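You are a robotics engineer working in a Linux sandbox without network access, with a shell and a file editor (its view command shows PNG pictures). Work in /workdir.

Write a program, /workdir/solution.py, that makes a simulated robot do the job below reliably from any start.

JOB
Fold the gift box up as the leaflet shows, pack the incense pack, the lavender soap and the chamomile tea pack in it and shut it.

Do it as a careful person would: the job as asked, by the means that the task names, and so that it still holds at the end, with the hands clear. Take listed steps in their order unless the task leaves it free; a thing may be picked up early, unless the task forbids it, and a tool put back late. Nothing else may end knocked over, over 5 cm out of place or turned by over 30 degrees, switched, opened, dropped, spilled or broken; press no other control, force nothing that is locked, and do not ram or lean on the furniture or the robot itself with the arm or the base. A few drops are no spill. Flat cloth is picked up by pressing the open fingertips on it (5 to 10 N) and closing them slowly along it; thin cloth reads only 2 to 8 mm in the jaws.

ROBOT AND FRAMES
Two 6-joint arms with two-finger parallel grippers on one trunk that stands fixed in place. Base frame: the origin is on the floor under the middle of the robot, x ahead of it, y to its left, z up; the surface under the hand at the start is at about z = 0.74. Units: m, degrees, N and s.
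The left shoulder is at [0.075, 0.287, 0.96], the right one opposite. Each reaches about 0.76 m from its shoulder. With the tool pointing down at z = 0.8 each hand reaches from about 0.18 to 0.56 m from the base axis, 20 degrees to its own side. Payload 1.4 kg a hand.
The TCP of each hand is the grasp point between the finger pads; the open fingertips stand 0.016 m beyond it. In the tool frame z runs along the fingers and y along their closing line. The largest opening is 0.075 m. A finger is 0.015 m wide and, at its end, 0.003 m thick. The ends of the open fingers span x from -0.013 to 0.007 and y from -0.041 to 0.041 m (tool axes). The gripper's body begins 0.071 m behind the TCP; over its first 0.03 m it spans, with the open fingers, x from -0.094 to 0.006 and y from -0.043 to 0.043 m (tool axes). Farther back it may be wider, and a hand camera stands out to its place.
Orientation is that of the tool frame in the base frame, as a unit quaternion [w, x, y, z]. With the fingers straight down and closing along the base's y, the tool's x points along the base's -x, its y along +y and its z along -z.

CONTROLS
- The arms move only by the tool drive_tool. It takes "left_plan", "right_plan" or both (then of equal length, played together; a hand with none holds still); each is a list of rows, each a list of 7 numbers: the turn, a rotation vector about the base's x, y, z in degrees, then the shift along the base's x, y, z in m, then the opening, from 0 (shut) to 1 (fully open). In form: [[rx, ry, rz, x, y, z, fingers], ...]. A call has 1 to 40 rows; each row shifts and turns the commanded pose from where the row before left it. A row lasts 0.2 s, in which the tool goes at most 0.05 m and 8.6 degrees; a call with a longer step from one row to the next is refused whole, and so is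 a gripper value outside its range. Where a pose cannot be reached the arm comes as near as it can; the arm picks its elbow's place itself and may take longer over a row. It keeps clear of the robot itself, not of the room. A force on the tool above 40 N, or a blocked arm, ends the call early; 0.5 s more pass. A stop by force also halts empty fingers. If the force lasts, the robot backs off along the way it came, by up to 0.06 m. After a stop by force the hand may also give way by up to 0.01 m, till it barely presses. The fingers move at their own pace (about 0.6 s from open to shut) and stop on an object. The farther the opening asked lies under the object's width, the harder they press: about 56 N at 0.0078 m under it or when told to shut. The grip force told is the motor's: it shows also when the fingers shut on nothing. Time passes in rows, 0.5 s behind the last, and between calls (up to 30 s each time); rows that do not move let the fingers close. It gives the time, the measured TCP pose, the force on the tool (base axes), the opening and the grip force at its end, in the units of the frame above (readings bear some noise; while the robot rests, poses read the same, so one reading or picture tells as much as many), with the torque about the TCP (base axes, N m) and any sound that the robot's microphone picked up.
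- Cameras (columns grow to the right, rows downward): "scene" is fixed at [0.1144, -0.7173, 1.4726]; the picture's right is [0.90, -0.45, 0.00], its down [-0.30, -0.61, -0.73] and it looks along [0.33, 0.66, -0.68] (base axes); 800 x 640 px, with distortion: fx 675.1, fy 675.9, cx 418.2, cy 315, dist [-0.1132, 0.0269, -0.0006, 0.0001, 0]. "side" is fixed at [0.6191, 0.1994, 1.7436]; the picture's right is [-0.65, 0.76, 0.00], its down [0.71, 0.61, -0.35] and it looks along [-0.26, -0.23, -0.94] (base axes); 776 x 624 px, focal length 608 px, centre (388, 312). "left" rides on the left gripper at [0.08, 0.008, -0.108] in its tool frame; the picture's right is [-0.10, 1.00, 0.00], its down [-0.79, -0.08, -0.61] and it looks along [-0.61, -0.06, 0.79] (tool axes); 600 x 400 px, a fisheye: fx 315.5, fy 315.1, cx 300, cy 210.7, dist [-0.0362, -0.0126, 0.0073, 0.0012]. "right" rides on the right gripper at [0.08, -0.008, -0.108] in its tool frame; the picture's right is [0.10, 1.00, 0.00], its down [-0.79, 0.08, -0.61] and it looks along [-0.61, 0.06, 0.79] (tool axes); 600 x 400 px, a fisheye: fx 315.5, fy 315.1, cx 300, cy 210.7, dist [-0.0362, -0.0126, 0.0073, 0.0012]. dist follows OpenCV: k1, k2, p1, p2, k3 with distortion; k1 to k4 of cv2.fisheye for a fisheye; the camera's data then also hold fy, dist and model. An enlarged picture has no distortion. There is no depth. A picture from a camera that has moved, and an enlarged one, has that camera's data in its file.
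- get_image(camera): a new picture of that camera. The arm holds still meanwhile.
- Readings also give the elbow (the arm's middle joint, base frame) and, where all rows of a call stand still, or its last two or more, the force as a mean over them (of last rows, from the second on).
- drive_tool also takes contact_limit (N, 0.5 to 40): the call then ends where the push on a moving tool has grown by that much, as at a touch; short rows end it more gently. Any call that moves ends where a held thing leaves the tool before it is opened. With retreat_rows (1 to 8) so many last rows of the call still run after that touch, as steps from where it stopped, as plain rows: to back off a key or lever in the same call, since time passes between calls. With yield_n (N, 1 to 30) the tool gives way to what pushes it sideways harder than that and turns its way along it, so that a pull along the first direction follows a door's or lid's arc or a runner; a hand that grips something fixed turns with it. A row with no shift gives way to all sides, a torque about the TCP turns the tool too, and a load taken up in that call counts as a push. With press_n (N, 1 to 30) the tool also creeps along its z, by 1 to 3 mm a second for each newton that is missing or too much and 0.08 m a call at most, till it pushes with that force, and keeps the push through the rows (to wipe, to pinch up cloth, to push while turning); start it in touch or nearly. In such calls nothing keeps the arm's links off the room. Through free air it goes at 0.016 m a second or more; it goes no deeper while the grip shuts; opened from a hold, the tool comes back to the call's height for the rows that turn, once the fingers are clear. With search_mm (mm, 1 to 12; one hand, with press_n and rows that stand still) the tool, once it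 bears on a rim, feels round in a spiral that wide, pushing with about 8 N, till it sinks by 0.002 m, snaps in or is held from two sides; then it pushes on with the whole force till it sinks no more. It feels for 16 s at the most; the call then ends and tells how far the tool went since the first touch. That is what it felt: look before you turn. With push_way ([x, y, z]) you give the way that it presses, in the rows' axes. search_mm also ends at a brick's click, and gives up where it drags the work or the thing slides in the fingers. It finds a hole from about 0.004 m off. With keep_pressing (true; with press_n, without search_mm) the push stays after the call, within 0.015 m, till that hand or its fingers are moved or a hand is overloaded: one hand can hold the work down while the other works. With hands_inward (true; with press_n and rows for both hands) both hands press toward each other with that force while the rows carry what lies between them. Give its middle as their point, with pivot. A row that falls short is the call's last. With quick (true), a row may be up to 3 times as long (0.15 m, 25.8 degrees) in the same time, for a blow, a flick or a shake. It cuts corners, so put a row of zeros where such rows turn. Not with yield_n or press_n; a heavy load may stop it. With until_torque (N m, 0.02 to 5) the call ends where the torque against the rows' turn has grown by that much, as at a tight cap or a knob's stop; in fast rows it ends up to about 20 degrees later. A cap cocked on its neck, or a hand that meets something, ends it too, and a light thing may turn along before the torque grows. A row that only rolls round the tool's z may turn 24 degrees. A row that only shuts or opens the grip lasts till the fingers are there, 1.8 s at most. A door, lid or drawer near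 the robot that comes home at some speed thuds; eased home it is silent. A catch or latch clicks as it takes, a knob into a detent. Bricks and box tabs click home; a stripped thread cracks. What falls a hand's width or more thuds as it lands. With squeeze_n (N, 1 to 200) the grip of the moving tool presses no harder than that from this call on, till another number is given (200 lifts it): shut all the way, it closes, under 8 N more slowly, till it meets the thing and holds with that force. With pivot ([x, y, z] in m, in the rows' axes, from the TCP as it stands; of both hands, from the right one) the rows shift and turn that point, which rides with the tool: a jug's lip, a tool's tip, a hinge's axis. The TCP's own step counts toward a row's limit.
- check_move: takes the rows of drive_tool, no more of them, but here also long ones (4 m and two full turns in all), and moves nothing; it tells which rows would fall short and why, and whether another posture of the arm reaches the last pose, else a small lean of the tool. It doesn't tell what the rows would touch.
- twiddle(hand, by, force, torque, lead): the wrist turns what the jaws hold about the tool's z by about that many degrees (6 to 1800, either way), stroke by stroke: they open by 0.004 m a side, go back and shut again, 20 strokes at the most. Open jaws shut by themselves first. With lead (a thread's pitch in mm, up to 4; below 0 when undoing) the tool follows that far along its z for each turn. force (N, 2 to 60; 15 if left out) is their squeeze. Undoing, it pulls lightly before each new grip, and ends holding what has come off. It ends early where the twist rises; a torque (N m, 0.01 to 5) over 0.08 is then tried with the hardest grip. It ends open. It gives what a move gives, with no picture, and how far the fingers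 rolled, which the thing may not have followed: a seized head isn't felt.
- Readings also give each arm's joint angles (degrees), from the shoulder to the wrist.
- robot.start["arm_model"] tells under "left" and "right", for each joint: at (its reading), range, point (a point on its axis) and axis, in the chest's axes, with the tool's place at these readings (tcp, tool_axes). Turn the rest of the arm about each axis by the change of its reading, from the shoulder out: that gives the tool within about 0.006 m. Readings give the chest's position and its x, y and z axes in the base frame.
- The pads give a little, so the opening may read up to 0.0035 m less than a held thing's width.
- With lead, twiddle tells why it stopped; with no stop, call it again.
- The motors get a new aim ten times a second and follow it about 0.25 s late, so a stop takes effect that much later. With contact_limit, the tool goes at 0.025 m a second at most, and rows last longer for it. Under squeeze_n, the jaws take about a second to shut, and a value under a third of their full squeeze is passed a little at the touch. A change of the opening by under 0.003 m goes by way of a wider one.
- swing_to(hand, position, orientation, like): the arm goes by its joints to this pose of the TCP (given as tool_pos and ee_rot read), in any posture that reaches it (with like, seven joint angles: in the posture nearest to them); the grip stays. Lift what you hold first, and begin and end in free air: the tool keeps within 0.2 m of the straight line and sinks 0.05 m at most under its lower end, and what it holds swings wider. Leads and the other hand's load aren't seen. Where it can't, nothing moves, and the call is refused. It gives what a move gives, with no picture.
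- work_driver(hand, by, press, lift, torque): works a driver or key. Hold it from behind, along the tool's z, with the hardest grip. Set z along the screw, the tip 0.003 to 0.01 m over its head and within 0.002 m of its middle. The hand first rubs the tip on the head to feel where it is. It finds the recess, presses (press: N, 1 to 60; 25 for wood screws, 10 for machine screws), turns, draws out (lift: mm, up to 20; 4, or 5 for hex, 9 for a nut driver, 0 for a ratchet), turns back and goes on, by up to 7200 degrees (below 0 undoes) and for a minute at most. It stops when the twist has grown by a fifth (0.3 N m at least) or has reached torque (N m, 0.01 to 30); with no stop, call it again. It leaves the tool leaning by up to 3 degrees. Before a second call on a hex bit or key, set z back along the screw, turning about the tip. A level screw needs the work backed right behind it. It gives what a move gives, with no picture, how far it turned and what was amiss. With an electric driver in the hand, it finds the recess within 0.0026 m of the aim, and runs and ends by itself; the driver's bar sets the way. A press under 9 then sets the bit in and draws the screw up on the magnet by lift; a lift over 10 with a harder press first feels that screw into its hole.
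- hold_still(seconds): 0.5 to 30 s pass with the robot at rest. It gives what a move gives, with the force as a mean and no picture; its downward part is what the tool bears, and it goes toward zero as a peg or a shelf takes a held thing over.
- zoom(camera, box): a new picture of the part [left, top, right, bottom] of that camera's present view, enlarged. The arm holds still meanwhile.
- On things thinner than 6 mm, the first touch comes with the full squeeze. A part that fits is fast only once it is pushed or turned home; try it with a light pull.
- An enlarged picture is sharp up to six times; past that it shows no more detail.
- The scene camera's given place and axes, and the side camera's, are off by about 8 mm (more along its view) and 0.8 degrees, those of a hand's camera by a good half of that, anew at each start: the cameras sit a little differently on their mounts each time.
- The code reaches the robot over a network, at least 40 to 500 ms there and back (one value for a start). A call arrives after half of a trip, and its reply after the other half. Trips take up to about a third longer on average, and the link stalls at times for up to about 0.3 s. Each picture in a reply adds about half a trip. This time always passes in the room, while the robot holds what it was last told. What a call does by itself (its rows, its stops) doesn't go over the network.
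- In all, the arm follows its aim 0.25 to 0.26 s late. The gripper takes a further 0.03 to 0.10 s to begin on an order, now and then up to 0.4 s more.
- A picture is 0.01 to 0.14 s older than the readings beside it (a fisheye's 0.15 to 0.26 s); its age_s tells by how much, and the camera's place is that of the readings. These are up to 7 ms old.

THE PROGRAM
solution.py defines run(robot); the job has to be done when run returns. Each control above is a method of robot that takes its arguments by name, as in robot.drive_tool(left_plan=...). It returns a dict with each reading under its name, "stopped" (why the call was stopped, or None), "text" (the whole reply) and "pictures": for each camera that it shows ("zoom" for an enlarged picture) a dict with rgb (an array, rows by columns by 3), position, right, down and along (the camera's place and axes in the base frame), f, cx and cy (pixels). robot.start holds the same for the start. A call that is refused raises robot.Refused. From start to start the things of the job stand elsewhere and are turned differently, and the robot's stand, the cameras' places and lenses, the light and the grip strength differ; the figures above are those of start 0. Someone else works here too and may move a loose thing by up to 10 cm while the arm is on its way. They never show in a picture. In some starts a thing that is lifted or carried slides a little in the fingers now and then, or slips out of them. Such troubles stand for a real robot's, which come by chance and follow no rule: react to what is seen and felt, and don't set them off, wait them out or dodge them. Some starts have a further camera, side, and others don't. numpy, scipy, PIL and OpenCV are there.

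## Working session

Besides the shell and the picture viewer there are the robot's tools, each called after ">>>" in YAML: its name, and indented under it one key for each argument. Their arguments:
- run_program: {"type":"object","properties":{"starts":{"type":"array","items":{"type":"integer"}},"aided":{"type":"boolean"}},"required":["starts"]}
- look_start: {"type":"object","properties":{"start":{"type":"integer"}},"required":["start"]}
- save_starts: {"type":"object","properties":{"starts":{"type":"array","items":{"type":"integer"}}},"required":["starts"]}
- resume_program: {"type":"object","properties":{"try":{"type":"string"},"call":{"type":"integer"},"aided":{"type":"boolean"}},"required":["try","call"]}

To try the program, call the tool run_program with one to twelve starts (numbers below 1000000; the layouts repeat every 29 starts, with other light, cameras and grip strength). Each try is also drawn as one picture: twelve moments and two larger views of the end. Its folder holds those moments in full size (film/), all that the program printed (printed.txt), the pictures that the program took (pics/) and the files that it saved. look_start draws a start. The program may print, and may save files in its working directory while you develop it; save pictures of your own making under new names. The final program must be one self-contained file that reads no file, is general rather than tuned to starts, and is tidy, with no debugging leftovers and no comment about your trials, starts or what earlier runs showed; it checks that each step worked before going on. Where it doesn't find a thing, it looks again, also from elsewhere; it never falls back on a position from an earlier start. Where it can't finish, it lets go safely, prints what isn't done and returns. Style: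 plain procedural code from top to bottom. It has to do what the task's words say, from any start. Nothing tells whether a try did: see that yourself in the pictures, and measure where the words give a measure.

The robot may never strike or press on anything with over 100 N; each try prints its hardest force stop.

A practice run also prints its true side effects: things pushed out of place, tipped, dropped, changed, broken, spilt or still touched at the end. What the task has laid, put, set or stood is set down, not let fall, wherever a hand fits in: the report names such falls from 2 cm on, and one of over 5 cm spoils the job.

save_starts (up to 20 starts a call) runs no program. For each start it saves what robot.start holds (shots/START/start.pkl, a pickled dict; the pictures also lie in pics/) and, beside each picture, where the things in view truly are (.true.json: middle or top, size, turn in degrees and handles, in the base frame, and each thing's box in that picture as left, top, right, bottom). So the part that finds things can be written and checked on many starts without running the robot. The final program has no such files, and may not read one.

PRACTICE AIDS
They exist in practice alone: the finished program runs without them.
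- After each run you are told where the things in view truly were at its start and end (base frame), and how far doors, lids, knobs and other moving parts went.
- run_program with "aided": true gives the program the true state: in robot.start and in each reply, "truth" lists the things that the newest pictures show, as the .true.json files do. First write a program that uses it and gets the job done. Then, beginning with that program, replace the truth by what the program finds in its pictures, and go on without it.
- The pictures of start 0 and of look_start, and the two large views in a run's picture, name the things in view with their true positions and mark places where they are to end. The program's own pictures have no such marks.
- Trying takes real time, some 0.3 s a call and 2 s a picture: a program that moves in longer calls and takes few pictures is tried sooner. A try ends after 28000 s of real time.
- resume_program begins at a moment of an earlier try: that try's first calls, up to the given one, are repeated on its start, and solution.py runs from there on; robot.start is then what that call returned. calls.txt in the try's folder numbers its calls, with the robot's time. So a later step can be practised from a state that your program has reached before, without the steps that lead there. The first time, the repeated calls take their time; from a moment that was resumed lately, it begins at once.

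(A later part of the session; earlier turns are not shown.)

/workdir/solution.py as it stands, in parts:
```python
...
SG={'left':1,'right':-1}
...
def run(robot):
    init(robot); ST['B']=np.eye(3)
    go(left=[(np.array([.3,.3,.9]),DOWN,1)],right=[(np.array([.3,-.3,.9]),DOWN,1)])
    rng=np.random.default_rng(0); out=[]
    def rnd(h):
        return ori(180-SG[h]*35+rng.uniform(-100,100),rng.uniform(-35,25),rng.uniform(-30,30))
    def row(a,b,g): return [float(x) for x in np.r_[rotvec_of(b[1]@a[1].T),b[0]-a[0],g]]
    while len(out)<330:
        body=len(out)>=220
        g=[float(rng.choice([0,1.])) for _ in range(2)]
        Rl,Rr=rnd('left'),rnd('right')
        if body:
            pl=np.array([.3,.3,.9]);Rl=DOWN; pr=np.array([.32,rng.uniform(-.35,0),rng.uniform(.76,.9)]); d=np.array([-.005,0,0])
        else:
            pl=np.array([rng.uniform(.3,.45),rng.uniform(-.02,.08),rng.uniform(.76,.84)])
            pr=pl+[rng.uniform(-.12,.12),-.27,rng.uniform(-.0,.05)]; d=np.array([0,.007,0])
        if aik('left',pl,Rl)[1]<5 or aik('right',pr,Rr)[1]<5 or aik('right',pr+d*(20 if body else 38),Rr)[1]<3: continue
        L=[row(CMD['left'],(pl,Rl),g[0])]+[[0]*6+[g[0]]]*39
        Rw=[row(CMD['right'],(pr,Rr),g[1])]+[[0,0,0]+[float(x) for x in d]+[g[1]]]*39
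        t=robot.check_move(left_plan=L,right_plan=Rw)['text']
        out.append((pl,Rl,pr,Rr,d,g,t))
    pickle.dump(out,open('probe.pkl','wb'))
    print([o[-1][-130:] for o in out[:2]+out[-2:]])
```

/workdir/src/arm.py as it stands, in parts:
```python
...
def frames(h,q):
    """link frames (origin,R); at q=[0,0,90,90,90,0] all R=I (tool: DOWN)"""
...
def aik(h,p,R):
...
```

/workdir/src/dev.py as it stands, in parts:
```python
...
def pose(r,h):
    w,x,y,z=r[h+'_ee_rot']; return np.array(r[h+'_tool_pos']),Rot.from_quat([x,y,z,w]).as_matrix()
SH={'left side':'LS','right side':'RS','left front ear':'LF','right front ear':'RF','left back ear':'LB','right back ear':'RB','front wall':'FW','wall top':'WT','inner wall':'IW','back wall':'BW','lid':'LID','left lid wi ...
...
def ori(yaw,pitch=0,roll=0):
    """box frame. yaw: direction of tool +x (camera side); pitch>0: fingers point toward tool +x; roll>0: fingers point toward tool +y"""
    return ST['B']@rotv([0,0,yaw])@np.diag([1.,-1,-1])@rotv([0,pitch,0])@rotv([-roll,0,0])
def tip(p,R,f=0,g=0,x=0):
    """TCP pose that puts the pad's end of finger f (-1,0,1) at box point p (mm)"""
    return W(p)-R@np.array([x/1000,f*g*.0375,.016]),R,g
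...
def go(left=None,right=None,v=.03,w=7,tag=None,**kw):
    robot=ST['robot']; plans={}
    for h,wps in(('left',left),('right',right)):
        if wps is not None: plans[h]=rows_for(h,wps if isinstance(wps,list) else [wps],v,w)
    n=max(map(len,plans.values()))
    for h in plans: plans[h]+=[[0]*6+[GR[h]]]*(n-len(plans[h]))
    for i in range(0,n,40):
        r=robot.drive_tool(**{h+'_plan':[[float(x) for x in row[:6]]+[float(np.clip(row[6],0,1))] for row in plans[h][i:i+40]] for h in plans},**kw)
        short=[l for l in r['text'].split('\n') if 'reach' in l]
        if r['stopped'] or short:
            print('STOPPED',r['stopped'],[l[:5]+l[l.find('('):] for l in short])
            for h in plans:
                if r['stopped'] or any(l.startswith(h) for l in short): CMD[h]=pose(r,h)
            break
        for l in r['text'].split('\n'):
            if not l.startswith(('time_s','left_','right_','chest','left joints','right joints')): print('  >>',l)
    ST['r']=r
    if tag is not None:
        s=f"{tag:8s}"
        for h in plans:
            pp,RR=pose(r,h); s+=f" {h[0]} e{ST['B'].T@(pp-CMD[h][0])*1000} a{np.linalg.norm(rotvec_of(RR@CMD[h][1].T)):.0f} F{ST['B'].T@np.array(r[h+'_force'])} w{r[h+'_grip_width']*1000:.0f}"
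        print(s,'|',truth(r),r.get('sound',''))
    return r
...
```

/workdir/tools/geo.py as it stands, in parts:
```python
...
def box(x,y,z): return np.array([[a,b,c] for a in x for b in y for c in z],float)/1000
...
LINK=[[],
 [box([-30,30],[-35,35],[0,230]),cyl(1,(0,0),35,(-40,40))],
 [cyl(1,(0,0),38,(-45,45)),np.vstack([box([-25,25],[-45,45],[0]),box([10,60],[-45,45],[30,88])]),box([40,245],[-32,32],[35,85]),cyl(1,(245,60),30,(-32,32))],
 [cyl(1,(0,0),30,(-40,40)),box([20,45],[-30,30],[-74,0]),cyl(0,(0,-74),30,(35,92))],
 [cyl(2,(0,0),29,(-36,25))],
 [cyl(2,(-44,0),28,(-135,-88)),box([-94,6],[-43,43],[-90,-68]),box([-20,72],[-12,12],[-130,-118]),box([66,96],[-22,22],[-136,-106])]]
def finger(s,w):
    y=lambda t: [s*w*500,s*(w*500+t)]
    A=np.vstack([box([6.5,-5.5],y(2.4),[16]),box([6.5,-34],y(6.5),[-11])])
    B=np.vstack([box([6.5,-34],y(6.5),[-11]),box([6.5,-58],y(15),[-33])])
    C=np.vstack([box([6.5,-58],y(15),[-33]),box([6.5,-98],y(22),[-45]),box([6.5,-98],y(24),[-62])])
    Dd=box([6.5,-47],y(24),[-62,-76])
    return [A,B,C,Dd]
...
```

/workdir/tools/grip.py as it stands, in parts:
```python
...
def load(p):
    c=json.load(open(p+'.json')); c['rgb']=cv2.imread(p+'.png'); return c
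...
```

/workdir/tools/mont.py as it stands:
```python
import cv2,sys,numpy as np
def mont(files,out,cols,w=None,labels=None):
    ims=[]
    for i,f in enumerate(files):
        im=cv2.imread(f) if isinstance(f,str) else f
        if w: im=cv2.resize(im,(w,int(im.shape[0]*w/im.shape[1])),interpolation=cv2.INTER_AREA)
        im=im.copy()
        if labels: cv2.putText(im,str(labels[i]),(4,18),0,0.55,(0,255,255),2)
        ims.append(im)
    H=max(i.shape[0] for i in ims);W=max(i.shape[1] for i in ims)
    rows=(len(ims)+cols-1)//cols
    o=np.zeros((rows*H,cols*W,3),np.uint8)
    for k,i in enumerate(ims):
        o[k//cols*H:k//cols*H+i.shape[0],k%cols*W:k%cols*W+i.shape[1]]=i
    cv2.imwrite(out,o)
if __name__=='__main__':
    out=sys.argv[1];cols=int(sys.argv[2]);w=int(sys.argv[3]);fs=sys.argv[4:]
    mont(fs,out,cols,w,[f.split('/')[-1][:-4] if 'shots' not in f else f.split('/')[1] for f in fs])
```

```bash
cd /workdir; cat > tools/col.py <<'E'
import numpy as np,sys
sys.path.insert(0,'/workdir/tools')
from geo import *
class Part:
    def __init__(s,P,name,step=.012):
        H=ConvexHull(P); eq=np.unique(H.equations.round(5),axis=0); s.eq=eq; s.name=name; s.V=P[H.vertices]
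        E=set()
        for i,t in enumerate(H.simplices):
            for k in range(3):
                if np.abs(H.equations[i]-H.equations[H.neighbors[i,k]]).max()>1e-4: E.add(tuple(sorted((t[(k+1)%3],t[(k+2)%3]))))
        pts=[s.V]
        for a,b in E:
            n=int(np.linalg.norm(P[a]-P[b])/step)
            if n: pts.append(P[a]+np.arange(1,n+1)[:,None]/(n+1)*(P[b]-P[a]))
        s.P=np.vstack(pts); s.c=s.V.mean(0); s.r=np.linalg.norm(s.V-s.c,axis=1).max()
LN=['','up','fore','wr','roll','hand','f+','f-']
PARTS=[[Part(P,f'{LN[i]}{j}') for j,P in enumerate(L)] for i,L in enumerate(LINK+[finger(1,0),finger(-1,0)])]
def placed(h,q,w,first=1):
    F=frames(h,q); p,R=F[-1]; F=F+[(p+R[:,1]*w/2,R),(p-R[:,1]*w/2,R)]
    return [(a,p,R) for (p,R),L in list(zip(F,PARTS))[first:] for a in L]
def pd(A,B):
    def one(A,B):
        a,p,R=A;b,q,S=B
        P=(a.P@R.T+p-q)@S
        return (P@b.eq[:,:3].T+b.eq[:,3]).max(1).min()
    return min(one(A,B),one(B,A))
def dist(LA,LB,cap=.06):
    best=(cap,'','')
    ca=np.array([p+R@a.c for a,p,R in LA]);cb=np.array([p+R@a.c for a,p,R in LB])
    lb=np.linalg.norm(ca[:,None]-cb[None],axis=2)-np.array([a.r for a,_,_ in LA])[:,None]-np.array([a.r for a,_,_ in LB])[None]
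    for k in np.argsort(lb.ravel()):
        a,b=divmod(k,len(LB))
        if lb[a,b]>best[0]: break
        d=pd(LA[a],LB[b])
        if d<best[0]: best=(d,LA[a][0].name,LB[b][0].name)
    return best
PLATE=[(Part(box([-150,140],[-400,400],[740,860]),'plate',.03),np.zeros(3),np.eye(3))]
E
python3 - <<'E'
import pickle,re,sys
sys.path.insert(0,'tools')
from col import *
from collections import defaultdict
out=pickle.load(open('runs/013_start8/probe.pkl','rb')); acc=defaultdict(list); pl_=[];AA=[]
for pl,Rl,pr,Rr,d,g,t in out:
    m=re.search(r'\(row (\d+): ([^;]*)',t)
    if not m or int(m[1])<2: continue
    p=pr+d*(int(m[1])-1.5)
    A=placed('right',aik('right',p,Rr)[0],g[1]*.075)
    if 'other arm' in m[2]:
        r=dist(placed('left',aik('left',pl,Rl)[0],g[0]*.075),A); acc[tuple(sorted([r[1][:2],r[2][:2]]))].append(round(r[0]*1000))
    elif 'body' in m[2]:
        r=dist([a for a in A if a[0].name[:2] not in('up','fo')],PLATE,.1); pl_.append((int(p[1]*1000),int(p[0]*1000),int(p[2]*1000),r[1],round(r[0]*1000),int(aik('right',p,Rr)[0][2])))
for k in sorted(acc): print(k,np.percentile(acc[k],[0,50,90,100]),len(acc[k]))
print(sorted(pl_)[::2])
E
```

```text
('f+', 'f+') [-11.   -9.5  -6.9  -6. ] 4
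('f+', 'f-') [-11.  -9.  -7.  -6.] 13
('f+', 'ha') [-21.   -8.5  -0.5  10. ] 36
('f+', 'wr') [-2.   1.  10.6 13. ] 3
('f-', 'f-') [-11.  -10.   -2.4   0. ] 5
('f-', 'ha') [-20.  -11.   -7.4   0. ] 13
('f-', 'wr') [1. 1. 1. 1.] 1
('fo', 'wr') [-3.   2.   6.1  7. ] 4
('ha', 'ha') [-23.   -9.    2.1   5. ] 30
('ha', 'ro') [-17.  -13.   -8.6  -7. ] 5
('ha', 'wr') [-18.   -3.    5.6  25. ] 29
('ro', 'wr') [-2.   0.   7.6 12. ] 5
('wr', 'wr') [-4.   1.5  7.9 11. ] 38
[(-343, 172, 896, 'f-0', 24, 134), (-340, 207, 853, 'f+0', 23, 140), (-339, 207, 838, 'f+2', 14, 153), (-332, 187, 887, 'f+1', 34, 159), (-311, 197, 872, 'f+1', 19, 149), (-307, 202, 861, 'f+0', 22, 138), (-299, 242, 772, 'hand3', 21, 153), (-285, 292, 768, 'hand3', 21, 148), (-277, 197, 845, 'f-2', 26, 139), (-277, 227, 843, 'f+2', 12, 158), (-265, 192, 842, 'f-1', 20, 143), (-248, 217, 815, 'hand3', -2, 161), (-242, 182, 892, 'f-0', 34, 155), (-234, 212, 863, 'f+2', 2, 150), (-219, 207, 797, 'hand1', 45, 123), (-218, 202, 780, 'f+0', 20, 140), (-216, 252, 860, 'hand1', 28, 141), (-205, 187, 860, 'f-0', 15, 132), (-204, 212, 812, 'f-3', 20, 151), (-199, 287, 823, 'hand3', 3, 161), (-183, 212, 841, 'f+2', 15, 153), (-179, 192, 857, 'f+0', 39, 119), (-176, 187, 850, 'f+2', 34, 124), (-176, 282, 779, 'hand3', 17, 150), (-172, 192, 847, 'f+2', 34, 133), (-171, 202, 840, 'f+0', 21, 141), (-170, 207, 845, 'f+1', 18, 129), (-162, 172, 843, 'f+0', 24, 142), (-159, 212, 788, 'hand3', 34, 138), (-157, 202, 851, 'f+1', 45, 141), (-149, 292, 813, 'hand3', 12, 153), (-147, 197, 867, 'f+0', 15, 111), (-142, 137, 874, 'f-0', -3, 134), (-137, 272, 775, 'f+2', 23, 145), (-123, 187, 808, 'f+2', 16, 118), (-120, 187, 876, 'f+1', 32, 139), (-114, 177, 816, 'f+0', 21, 120), (-114, 212, 785, 'f-2', 17, 137), (-111, 202, 866, 'f+2', 14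, 109), (-103, 317, 787, 'hand3', 20, 142), (-95, 202, 815, 'hand1', 27, 135), (-89, 302, 760, 'hand3', 18, 130), (-83, 192, 785, 'hand3', -5, 151), (-75, 247, 790, 'f+3', 18, 154), (-70, 202, 781, 'hand3', -1, 129), (-66, 187, 802, 'f+0', 25, 111), (-61, 207, 825, 'f+1', 15, 109), (-56, 252, 764, 'hand3', 3, 147), (-46, 222, 809, 'hand3', 6, 128), (-41, 212, 836, 'f+2', 42, 132), (-38, 292, 800, 'hand1', 25, 131), (-33, 172, 860, 'f+0', 21, 100), (-9, 202, 780, 'hand1', 40, 116)]
```

```bash
cd /workdir; sed -i 's/box(\[-150,140\],\[-400,400\],\[740,860\])/box([-150,155],[-400,400],[740,875])/' tools/col.py
cat > tools/dry.py <<'E'
import sys,pickle,json,glob,io,contextlib
sys.path.insert(0,'/workdir/tools')
from col import *
s=int(sys.argv[1]); d=pickle.load(open(f'/workdir/shots/{s}/start.pkl','rb'))
d['truth']=json.load(open(f'/workdir/shots/{s}/pics/000_scene.true.json'))['things']
if len(sys.argv)>2:
    b=d['truth'][0]; b['centre']=[float(sys.argv[2]),float(sys.argv[3]),.741]; b['yaw']=float(sys.argv[4])
out=sys.stdout
class Fake:
    class Refused(Exception): pass
    start=d; n=0
    def __init__(s):
        s.P={h:[np.array(d[h+'_tool_pos']),Rot.from_quat(np.array(d[h+'_ee_rot'])[[1,2,3,0]]).as_matrix(),1.] for h in SG}
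    def reply(s):
        r=dict(d); r['text']=''
        for h,(p,R,g) in s.P.items():
            r[h+'_tool_pos']=list(p); r[h+'_ee_rot']=list(Rot.from_matrix(R).as_quat()[[3,0,1,2]]); r[h+'_grip_width']=g*.075
        return r
    def drive_tool(s,**kw):
        s.n+=1; n=len(kw.get('left_plan',kw.get('right_plan'))); wa=(1,);wp=(1,);wj=(999,)
        for i in range(n):
            A={}
            for h in SG:
                P=s.P[h]
                if h+'_plan' in kw:
                    r=kw[h+'_plan'][i]; P[0]=P[0]+r[3:6]; P[1]=Rot.from_rotvec(np.radians(r[:3])).as_matrix()@P[1]; P[2]=r[6]
                p=P[0].copy(); low=min((p+P[1]@[x,y*P[2],.016])[2] for x in(.0065,-.0055) for y in(.0375,-.0375)); p[2]+=max(0,.74-low)
                q,m=aik(h,p,P[1]); wj=min(wj,(round(m),h,i,q.round().tolist())); A[h]=placed(h,q,P[2]*.075,2)
                wp=min(wp,dist(A[h],PLATE)+(h,i))
            wa=min(wa,dist(A['left'],A['right'])+(i,))
        msg=''
        if wj[0]<6: msg+=f' joints {wj}'
        if wa[0]<.018: msg+=f' arms {wa[0]*1000:.0f} {wa[1:]}'
        if wp[0]<.012: msg+=f' plate {wp[0]*1000:.0f} {wp[1:]}'
        if msg: print('call',s.n,buf.getvalue().strip().split('\n')[-1][:8],'+1:',msg,file=out)
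        return s.reply()
    def __getattr__(s,k):
        def f(**kw):
            s.n+=1; return s.reply()
        return f
ns={}; exec(open('/workdir/solution.py').read(),ns); buf=io.StringIO()
with contextlib.redirect_stdout(buf): ns['run'](Fake())
print('dry ok')
E
cat > /tmp/s.py <<'E'
import sys; sys.path.insert(0,'/workdir/tools')
from col import *
exec(open('/workdir/src/kin.py').read()); exec(open('/workdir/src/dev.py').read())
ST['o']=np.array([.466,-.063,.74]);ST['B']=np.eye(3)
Rr=ori(270,0,-10)
RP=[placed('right',aik('right',*tip(p,Rr,1,1)[:2])[0],.075,2) for p in([-140,-40,0],[-115,-40,30],[-85,-40,35])]
res=[]
for X,Y in((0,60),(30,60),(-30,70),(50,70)):
 for yaw in range(40,260,20):
  for pit in(-40,-20,0,20):
   for roll in(-30,0,30):
    p,R,_=tip([X,Y,3],ori(yaw,pit,roll)); q,m=aik('left',p,R)
    if m<8: continue
    A=placed('left',q,0,2); res.append((round(min(dist(A,B,.1)[0] for B in RP)*1000),X,Y,yaw,pit,roll,round(m)))
print(sorted(res)[::-1][:25])
E
python3 /tmp/s.py
```

```text
[(41, 50, 70, 120, -40, -30, 14), (40, 50, 70, 180, 0, -30, 13), (35, 50, 70, 140, -40, -30, 47), (31, 50, 70, 160, -20, -30, 37), (27, 50, 70, 160, -40, -30, 60), (25, -30, 70, 200, 20, -30, 52), (24, 30, 60, 180, 0, -30, 26), (24, 30, 60, 140, -20, -30, 16), (24, 30, 60, 120, -40, -30, 28), (23, 30, 60, 200, 20, -30, 18), (22, 50, 70, 180, -20, -30, 55), (22, 50, 70, 180, -40, -30, 67), (21, -30, 70, 180, 20, -30, 17), (20, 30, 60, 160, -20, -30, 45), (20, 30, 60, 140, -40, -30, 48), (18, 0, 60, 200, 20, -30, 37), (17, -30, 70, 180, 0, -30, 56), (15, 50, 70, 200, 0, -30, 43), (14, 30, 60, 180, -20, -30, 61), (14, 30, 60, 160, -40, -30, 62), (14, -30, 70, 200, 0, -30, 67), (13, 50, 70, 220, 20, -30, 45), (13, 0, 60, 160, 0, -30, 9), (13, -30, 70, 220, 20, -30, 45), (13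, -30, 70, 180, -20, -30, 69)]
```

```bash
cd /workdir && ls -la . src tools && cat src/dev.py
```

```text
.:
total 52
drwxr-xr-x  9 agent agent 4096 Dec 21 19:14 .
drwxr-xr-x 22 root  root  4096 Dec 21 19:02 ..
drwxr-xr-x  2 agent agent 4096 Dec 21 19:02 pics
drwxr-xr-x 13 agent agent 4096 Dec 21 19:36 runs
drwxr-xr-x 42 agent agent 4096 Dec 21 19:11 shots
-rw-r--r--  1 agent agent 8591 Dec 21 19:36 solution.py
drwxr-xr-x  2 agent agent 4096 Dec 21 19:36 src
drwxr-xr-x  3 agent agent 4096 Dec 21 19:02 start0
drwxr-xr-x  2 agent agent 4096 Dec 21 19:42 tools
drwxr-xr-x  2 agent agent 4096 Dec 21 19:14 v

src:
total 32
drwxr-xr-x 2 agent agent 4096 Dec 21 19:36 .
drwxr-xr-x 9 agent agent 4096 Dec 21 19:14 ..
-rw-r--r-- 1 agent agent 1641 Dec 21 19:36 arm.py
-rw-r--r-- 1 agent agent 3972 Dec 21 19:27 dev.py
-rw-r--r-- 1 agent agent 2407 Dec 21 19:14 e1.py
-rw-r--r-- 1 agent agent  964 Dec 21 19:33 e2.py
-rw-r--r-- 1 agent agent 1339 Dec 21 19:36 e3.py
-rw-r--r-- 1 agent agent 1639 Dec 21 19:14 kin.py

tools:
total 44
drwxr-xr-x 2 agent agent 4096 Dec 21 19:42 .
drwxr-xr-x 9 agent agent 4096 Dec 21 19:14 ..
-rw-r--r-- 1 agent agent 1754 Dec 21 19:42 col.py
-rw-r--r-- 1 agent agent 2114 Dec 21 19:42 dry.py
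-rw-r--r-- 1 agent agent 2090 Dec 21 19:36 geo.py
-rw-r--r-- 1 agent agent 1222 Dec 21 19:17 grip.py
-rw-r--r-- 1 agent agent  432 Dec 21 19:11 lay.py
-rw-r--r-- 1 agent agent  859 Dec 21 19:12 mont.py
-rw-r--r-- 1 agent agent  791 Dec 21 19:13 rect17.py
-rw-r--r-- 1 agent agent 1023 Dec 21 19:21 top.py
-rwxr-xr-x 1 agent agent  216 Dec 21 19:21 v.sh
import pickle
CMD={}; NOW={}; GR={'left':1.,'right':1.}; ST={}
np.set_printoptions(suppress=True,precision=1,linewidth=200)
def pose(r,h):
    w,x,y,z=r[h+'_ee_rot']; return np.array(r[h+'_tool_pos']),Rot.from_quat([x,y,z,w]).as_matrix()
SH={'left side':'LS','right side':'RS','left front ear':'LF','right front ear':'RF','left back ear':'LB','right back ear':'RB','front wall':'FW','wall top':'WT','inner wall':'IW','back wall':'BW','lid':'LID','left lid wing':'LW','right lid wing':'RW','lid flap':'FL'}
def truth(r):
    T={t['name']:t for t in r.get('truth',[])}
    s=''
    if 'gift box' in T and 'yaw' in T['gift box']:
        b=T['gift box']; ST['box']=b; s=f"box {b['centre']} y{b['yaw']} t{b['tilt']} "
    return s+' '.join(f"{v}{T['gift box '+k]['now']:.0f}" for k,v in SH.items() if 'gift box '+k in T and abs(T['gift box '+k]['now'])>.6)
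def setbox(r):
    T={t['name']:t for t in r['truth']}; b=T['gift box']
    ST['o']=np.array(b['centre'][:2]+[.74]); ST['B']=rotv([0,0,b['yaw']])
def W(p): return ST['o']+ST['B']@(np.array(p,float)/1000)
def ori(yaw,pitch=0,roll=0):
    """box frame. yaw: direction of tool +x (camera side); pitch>0: fingers point toward tool +x; roll>0: fingers point toward tool +y"""
    return ST['B']@rotv([0,0,yaw])@np.diag([1.,-1,-1])@rotv([0,pitch,0])@rotv([-roll,0,0])
def tip(p,R,f=0,g=0,x=0):
    """TCP pose that puts the pad's end of finger f (-1,0,1) at box point p (mm)"""
    return W(p)-R@np.array([x/1000,f*g*.0375,.016]),R,g
def rows_for(h,wps,v,w):
    p0,R0=CMD[h]; g0=GR[h]; rows=[]
    for wp in wps:
        if isinstance(wp,int): rows+=[[0]*6+[g0]]*wp; continue
        p,R,g=wp
        d=np.array(p)-p0; rv=rotvec_of(R@R0.T)
        n=int(max(1,np.ceil(np.linalg.norm(d)/v),np.ceil(np.linalg.norm(rv)/w)))
        rows+=[list(rv/n)+list(d/n)+[g0+(g-g0)*(i+1)/n] for i in range(n)]
        p0,R0,g0=np.array(p),R,g
    CMD[h]=(p0,R0); GR[h]=g0
    return rows
def go(left=None,right=None,v=.03,w=7,tag=None,**kw):
    robot=ST['robot']; plans={}
    for h,wps in(('left',left),('right',right)):
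        if wps is not None: plans[h]=rows_for(h,wps if isinstance(wps,list) else [wps],v,w)
    n=max(map(len,plans.values()))
    for h in plans: plans[h]+=[[0]*6+[GR[h]]]*(n-len(plans[h]))
    for i in range(0,n,40):
        r=robot.drive_tool(**{h+'_plan':[[float(x) for x in row[:6]]+[float(np.clip(row[6],0,1))] for row in plans[h][i:i+40]] for h in plans},**kw)
        short=[l for l in r['text'].split('\n') if 'reach' in l]
        if r['stopped'] or short:
            print('STOPPED',r['stopped'],[l[:5]+l[l.find('('):] for l in short])
            for h in plans:
                if r['stopped'] or any(l.startswith(h) for l in short): CMD[h]=pose(r,h)
            break
        for l in r['text'].split('\n'):
            if not l.startswith(('time_s','left_','right_','chest','left joints','right joints')): print('  >>',l)
    ST['r']=r
    if tag is not None:
        s=f"{tag:8s}"
        for h in plans:
            pp,RR=pose(r,h); s+=f" {h[0]} e{ST['B'].T@(pp-CMD[h][0])*1000} a{np.linalg.norm(rotvec_of(RR@CMD[h][1].T)):.0f} F{ST['B'].T@np.array(r[h+'_force'])} w{r[h+'_grip_width']*1000:.0f}"
        print(s,'|',truth(r),r.get('sound',''))
    return r
def look(cam,p,half=.15):
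    c=ST['cams'][cam]; d=W(p)-c['position']; z=d@c['along']
    u=c['f']*(d@c['right'])/z+c['cx']; v=c['f']*(d@c['down'])/z+c['cy']; k=c['f']*half/z
    H,Wd=c['rgb'].shape[:2]
    return ST['robot'].zoom(camera=cam,box=[int(max(0,u-k)),int(max(0,v-.8*k)),int(min(Wd,u+k)),int(min(H,v+.8*k))])
def init(robot):
    s=robot.start; ST['robot']=robot; ST['cams']=s['pictures']; ST['r']=s
    for h in('left','right'): CMD[h]=pose(s,h); GR[h]=min(1,s[h+'_grip_width']/.075)
    if 'pictures' not in s or 'scene' not in s['pictures']:
        ST['cams']={}
        for c in('scene','side'):
            try: ST['cams'].update(robot.get_image(camera=c)['pictures'])
            except robot.Refused: pass
    setbox(s)
```

```bash
cd /workdir && cat src/kin.py src/arm.py src/e2.py tools/dry.py tools/col.py tools/geo.py tools/v.sh
```

```text
import numpy as np
from scipy.spatial.transform import Rotation as Rot

def rotv(v):
    return Rot.from_rotvec(np.radians(v)).as_matrix()

def rotvec_of(R):
    return np.degrees(Rot.from_matrix(R).as_rotvec())

def axis_rot(a, deg):
    t = np.radians(deg)
    K = np.array([[0, -a[2], a[1]], [a[2], 0, -a[0]], [-a[1], a[0], 0]])
    return np.eye(3) + np.sin(t) * K + (1 - np.cos(t)) * K @ K

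JI = [0, 1, 3, 4, 5, 6]
def fk(m, q, chest=np.array([0, 0, .96])):
    """q: six joint angles. Returns tcp, R, joint points, joint axes."""
    R = np.eye(3); t = np.zeros(3); pts = []; axs = []
    for k, j in enumerate(JI):
        a = np.array(m['axis'][j], float); a /= np.linalg.norm(a); p = np.array(m['point'][j])
        pts.append(R @ p + t + chest); axs.append(R @ a)
        Rj = axis_rot(a, q[k] - m['at'][j])
        t = t + R @ (p - Rj @ p); R = R @ Rj
    return R @ np.array(m['tcp']) + t + chest, R @ np.array(m['tool_axes']).T, np.array(pts), np.array(axs)

def jac(p, pts, axs):
    return np.vstack([np.cross(axs, p - pts).T, axs.T])

def ik(m, p, R, q0=None, iters=40):
    lo, hi = np.array([m['range'][j] for j in JI]).T
    q = np.array([m['at'][j] for j in JI] if q0 is None else q0, float)
    for _ in range(iters):
        pp, RR, pts, axs = fk(m, q)
        e = np.r_[p - pp, 0.2 * Rot.from_matrix(R @ RR.T).as_rotvec()]
        if np.linalg.norm(e) < 1e-5: break
        J = jac(pp, pts, axs); J[3:] *= 0.2
        dq = np.degrees(np.linalg.solve(J.T @ J + 1e-4 * np.eye(6), J.T @ e))
        q = np.clip(q + dq * min(1, 25 / np.abs(dq).max()), lo, hi)
    return q, np.linalg.norm(e), np.minimum(q - lo, hi - q)
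import numpy as np
from scipy.spatial.transform import Rotation as Rot
def Rz(a): c,s=np.cos(a),np.sin(a); return np.array([[c,-s,0],[s,c,0],[0,0,1.]])
def Ry(a): c,s=np.cos(a),np.sin(a); return np.array([[c,0,s],[0,1.,0],[-s,0,c]])
def Rx(a): c,s=np.cos(a),np.sin(a); return np.array([[1.,0,0],[0,c,-s],[0,s,c]])
SG={'left':1,'right':-1}
LO=np.array([-148,-88,2,-88,2,-118.]);HI=np.array([173,118,175,88,178,118.])
DOWN=np.diag([-1.,1,-1])
def frames(h,q):
    """link frames (origin,R); at q=[0,0,90,90,90,0] all R=I (tool: DOWN)"""
    s=SG[h]; a=np.radians(np.array(q)-[0,0,90,90,90,0])
    R1=Rz(-s*a[0]); p1=np.array([.06,.3*s,.96])
    R2=R1@Ry(a[1]); p2=p1+R1@[.02,0,0]
    R3=R2@Ry(a[2]); p3=p2+R2@[0,0,.264]
    R4=R3@Ry(a[3]); p4=p3+R3@[.245,0,.06]
    R5=R4@Rx(s*a[4]); p5=p4+R4@[0,0,-.074]
    R6=R5@Rz(s*a[5]); p6=p5+R6@[-.044,0,-.1663]
    return [(p1,R1),(p2,R2),(p3,R3),(p4,R4),(p5,R5),(p6,R6@DOWN)]
def aik(h,p,R):
    s=SG[h]; w=p-R@np.array([.044,0,.1663])
    d=w-[.06,.3*s,.96]; a0=np.arctan2(d[1],d[0]); R1=Rz(a0)
    z=R1.T@R[:,2]
    pit=np.arctan2(-z[0],-z[2]); a4=np.arcsin(np.clip(z[1],-1,1))
    e=R1.T@d-[.02,0,0]-Ry(pit)@[0,0,-.074]
    l1,l2=.264,np.hypot(.245,.06); r=np.hypot(e[0],e[2])
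    c=(r*r-l1*l1-l2*l2)/(2*l1*l2); out=max(0,r-(l1+l2))
    b=np.arccos(np.clip(c,-1,1))
    a1=np.arctan2(e[0],e[2])-np.arctan2(l2*np.sin(b),l1+l2*np.cos(b))
    a2=b-np.arctan2(.245,.06)
    a3=pit-a1-a2
    M=(R1@Ry(pit)@Rx(a4)).T@R@DOWN
    a5=np.arctan2(M[1,0],M[0,0])
    q=np.degrees([-s*a0,a1,a2,a3,s*a4,s*a5])+[0,0,90,90,90,0]
    marg=min((q-LO).min(),(HI-q).min(),np.degrees(b)-12)
    return q,marg-out*1000
def arc(a,r,off=0):
    c,s=np.cos(np.radians(a)),np.sin(np.radians(a))
    return [-85.6-r*c-off*s,-40,1+r*s-off*c]
def run(robot):
    init(robot)
    Rl=ori(110,-20)
    go(left=[tip([10,60,100],Rl),tip([10,60,15],Rl),tip([10,60,0],Rl),tip([5,63,-30],Rl),2],right=[tip([-150,-120,130],ori(200),g=1)],tag='hold')
    Rr=ori(270,0,-10)
    f=1
    go(right=[tip([-150,-40,60],Rr,f,1),tip([-150,-40,10],Rr,f,1),tip([-146,-40,2],Rr,f,1),2],tag='above')
    for x,z in((-140,0),(-135,-1),(-128,0),(-120,1),(-112,2)):
        go(right=[tip([x,-40,z],Rr,f,1),1],left=[tip([5-max(0,x+135)*.7,63,-30],Rl)],v=.005,tag=f'in{x}')
    robot.zoom(camera='right',box=[200,100,450,260])
    for a in(10,20,30,40,50,60,75):
        r=go(right=[tip(arc(a,27),Rr,f,1),1],v=.005,tag=f'arc{a}')
        if a in(20,50): robot.zoom(camera='right',box=[200,100,450,260])
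    go(right=[tip([-150,-40,25],Rr,f,1),1],v=.01,tag=f'back')
    r=robot.hold_still(seconds=20); print(truth(r))
import sys,pickle,json,glob,io,contextlib
sys.path.insert(0,'/workdir/tools')
from col import *
s=int(sys.argv[1]); d=pickle.load(open(f'/workdir/shots/{s}/start.pkl','rb'))
d['truth']=json.load(open(f'/workdir/shots/{s}/pics/000_scene.true.json'))['things']
if len(sys.argv)>2:
    b=d['truth'][0]; b['centre']=[float(sys.argv[2]),float(sys.argv[3]),.741]; b['yaw']=float(sys.argv[4])
out=sys.stdout
class Fake:
    class Refused(Exception): pass
    start=d; n=0
    def __init__(s):
        s.P={h:[np.array(d[h+'_tool_pos']),Rot.from_quat(np.array(d[h+'_ee_rot'])[[1,2,3,0]]).as_matrix(),1.] for h in SG}
    def reply(s):
        r=dict(d); r['text']=''
        for h,(p,R,g) in s.P.items():
            r[h+'_tool_pos']=list(p); r[h+'_ee_rot']=list(Rot.from_matrix(R).as_quat()[[3,0,1,2]]); r[h+'_grip_width']=g*.075
        return r
    def drive_tool(s,**kw):
        s.n+=1; n=len(kw.get('left_plan',kw.get('right_plan'))); wa=(1,);wp=(1,);wj=(999,)
        for i in range(n):
            A={}
            for h in SG:
                P=s.P[h]
                if h+'_plan' in kw:
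                    r=kw[h+'_plan'][i]; P[0]=P[0]+r[3:6]; P[1]=Rot.from_rotvec(np.radians(r[:3])).as_matrix()@P[1]; P[2]=r[6]
                p=P[0].copy(); low=min((p+P[1]@[x,y*P[2],.016])[2] for x in(.0065,-.0055) for y in(.0375,-.0375)); p[2]+=max(0,.74-low)
                q,m=aik(h,p,P[1]); wj=min(wj,(round(m),h,i,q.round().tolist())); A[h]=placed(h,q,P[2]*.075,2)
                wp=min(wp,dist(A[h],PLATE)+(h,i))
            wa=min(wa,dist(A['left'],A['right'])+(i,))
        msg=''
        if wj[0]<6: msg+=f' joints {wj}'
        if wa[0]<.018: msg+=f' arms {wa[0]*1000:.0f} {wa[1:]}'
        if wp[0]<.012: msg+=f' plate {wp[0]*1000:.0f} {wp[1:]}'
        if msg: print('call',s.n,buf.getvalue().strip().split('\n')[-1][:8],'+1:',msg,file=out)
        return s.reply()
    def __getattr__(s,k):
        def f(**kw):
            s.n+=1; return s.reply()
        return f
ns={}; exec(open('/workdir/solution.py').read(),ns); buf=io.StringIO()
with contextlib.redirect_stdout(buf): ns['run'](Fake())
print('dry ok')
import numpy as np,sys
sys.path.insert(0,'/workdir/tools')
from geo import *
class Part:
    def __init__(s,P,name,step=.012):
        H=ConvexHull(P); eq=np.unique(H.equations.round(5),axis=0); s.eq=eq; s.name=name; s.V=P[H.vertices]
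        E=set()
        for i,t in enumerate(H.simplices):
            for k in range(3):
                if np.abs(H.equations[i]-H.equations[H.neighbors[i,k]]).max()>1e-4: E.add(tuple(sorted((t[(k+1)%3],t[(k+2)%3]))))
        pts=[s.V]
        for a,b in E:
            n=int(np.linalg.norm(P[a]-P[b])/step)
            if n: pts.append(P[a]+np.arange(1,n+1)[:,None]/(n+1)*(P[b]-P[a]))
        s.P=np.vstack(pts); s.c=s.V.mean(0); s.r=np.linalg.norm(s.V-s.c,axis=1).max()
LN=['','up','fore','wr','roll','hand','f+','f-']
PARTS=[[Part(P,f'{LN[i]}{j}') for j,P in enumerate(L)] for i,L in enumerate(LINK+[finger(1,0),finger(-1,0)])]
def placed(h,q,w,first=1):
    F=frames(h,q); p,R=F[-1]; F=F+[(p+R[:,1]*w/2,R),(p-R[:,1]*w/2,R)]
    return [(a,p,R) for (p,R),L in list(zip(F,PARTS))[first:] for a in L]
def pd(A,B):
    def one(A,B):
        a,p,R=A;b,q,S=B
        P=(a.P@R.T+p-q)@S
        return (P@b.eq[:,:3].T+b.eq[:,3]).max(1).min()
    return min(one(A,B),one(B,A))
def dist(LA,LB,cap=.06):
    best=(cap,'','')
    ca=np.array([p+R@a.c for a,p,R in LA]);cb=np.array([p+R@a.c for a,p,R in LB])
    lb=np.linalg.norm(ca[:,None]-cb[None],axis=2)-np.array([a.r for a,_,_ in LA])[:,None]-np.array([a.r for a,_,_ in LB])[None]
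    for k in np.argsort(lb.ravel()):
        a,b=divmod(k,len(LB))
        if lb[a,b]>best[0]: break
        d=pd(LA[a],LB[b])
        if d<best[0]: best=(d,LA[a][0].name,LB[b][0].name)
    return best
PLATE=[(Part(box([-150,155],[-400,400],[740,875]),'plate',.03),np.zeros(3),np.eye(3))]
import numpy as np,cv2,sys
sys.path.insert(0,'/workdir/src')
from arm import *
from scipy.spatial import ConvexHull
def box(x,y,z): return np.array([[a,b,c] for a in x for b in y for c in z],float)/1000
def cyl(axis,c,r,l,n=12):
    t=np.arange(n)*2*np.pi/n; o=[i for i in range(3) if i!=axis]; P=[]
    for e in l:
        Q=np.zeros((n,3)); Q[:,axis]=e; Q[:,o[0]]=c[0]+r*np.cos(t); Q[:,o[1]]=c[1]+r*np.sin(t); P.append(Q)
    return np.vstack(P)/1000
LINK=[[],
 [box([-30,30],[-35,35],[0,230]),cyl(1,(0,0),35,(-40,40))],
 [cyl(1,(0,0),38,(-45,45)),np.vstack([box([-25,25],[-45,45],[0]),box([10,60],[-45,45],[30,88])]),box([40,245],[-32,32],[35,85]),cyl(1,(245,60),30,(-32,32))],
 [cyl(1,(0,0),30,(-40,40)),box([20,45],[-30,30],[-74,0]),cyl(0,(0,-74),30,(35,92))],
 [cyl(2,(0,0),29,(-36,25))],
 [cyl(2,(-44,0),28,(-135,-88)),box([-94,6],[-43,43],[-90,-68]),box([-20,72],[-12,12],[-130,-118]),box([66,96],[-22,22],[-136,-106])]]
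def finger(s,w):
    y=lambda t: [s*w*500,s*(w*500+t)]
    A=np.vstack([box([6.5,-5.5],y(2.4),[16]),box([6.5,-34],y(6.5),[-11])])
    B=np.vstack([box([6.5,-34],y(6.5),[-11]),box([6.5,-58],y(15),[-33])])
    C=np.vstack([box([6.5,-58],y(15),[-33]),box([6.5,-98],y(22),[-45]),box([6.5,-98],y(24),[-62])])
    Dd=box([6.5,-47],y(24),[-62,-76])
    return [A,B,C,Dd]
def arm_parts(h,q,w):
    F=frames(h,q); out=[]
    for i,((p,R),L) in enumerate(zip(F,LINK)):
        for P in L+(finger(1,w)+finger(-1,w) if i==5 else []): out.append((i,p+P@R.T))
    return out
def proj(c,P):
    d=P-c['position']; x=d@c['right'];y=d@c['down'];z=d@c['along']
    if c.get('model')=='fisheye':
        r=np.hypot(x,y)+1e-9; t=np.arctan2(r,z); k=c['dist']; td=t*(1+k[0]*t**2+k[1]*t**4+k[2]*t**6+k[3]*t**8)
        return np.stack([c['f']*td*x/r+c['cx'],c['fy']*td*y/r+c['cy']],-1)
    z=np.maximum(z,1e-3);x=x/z;y=y/z
    if c.get('model')=='radial':
        k1,k2,p1,p2,k3=c['dist']; r2=np.minimum(x*x+y*y,1.2); k=1+k1*r2+k2*r2*r2+k3*r2**3
        x,y=x*k+2*p1*x*y+p2*(r2+2*x*x),y*k+p1*(r2+2*y*y)+2*p2*x*y
    return np.stack([c['f']*x+c['cx'],c.get('fy',c['f'])*y+c['cy']],-1)
#!/bin/bash
# tools/v.sh COLS W [sed-range]: montage of the newest run's pictures -> v/a.jpg
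d=$(ls -d runs/* | tail -1)
python3 tools/mont.py v/a.jpg $1 $2 $(ls $d/pics/*.png | grep -v /000_ | sed -n "${3:-1,\$}p")
```

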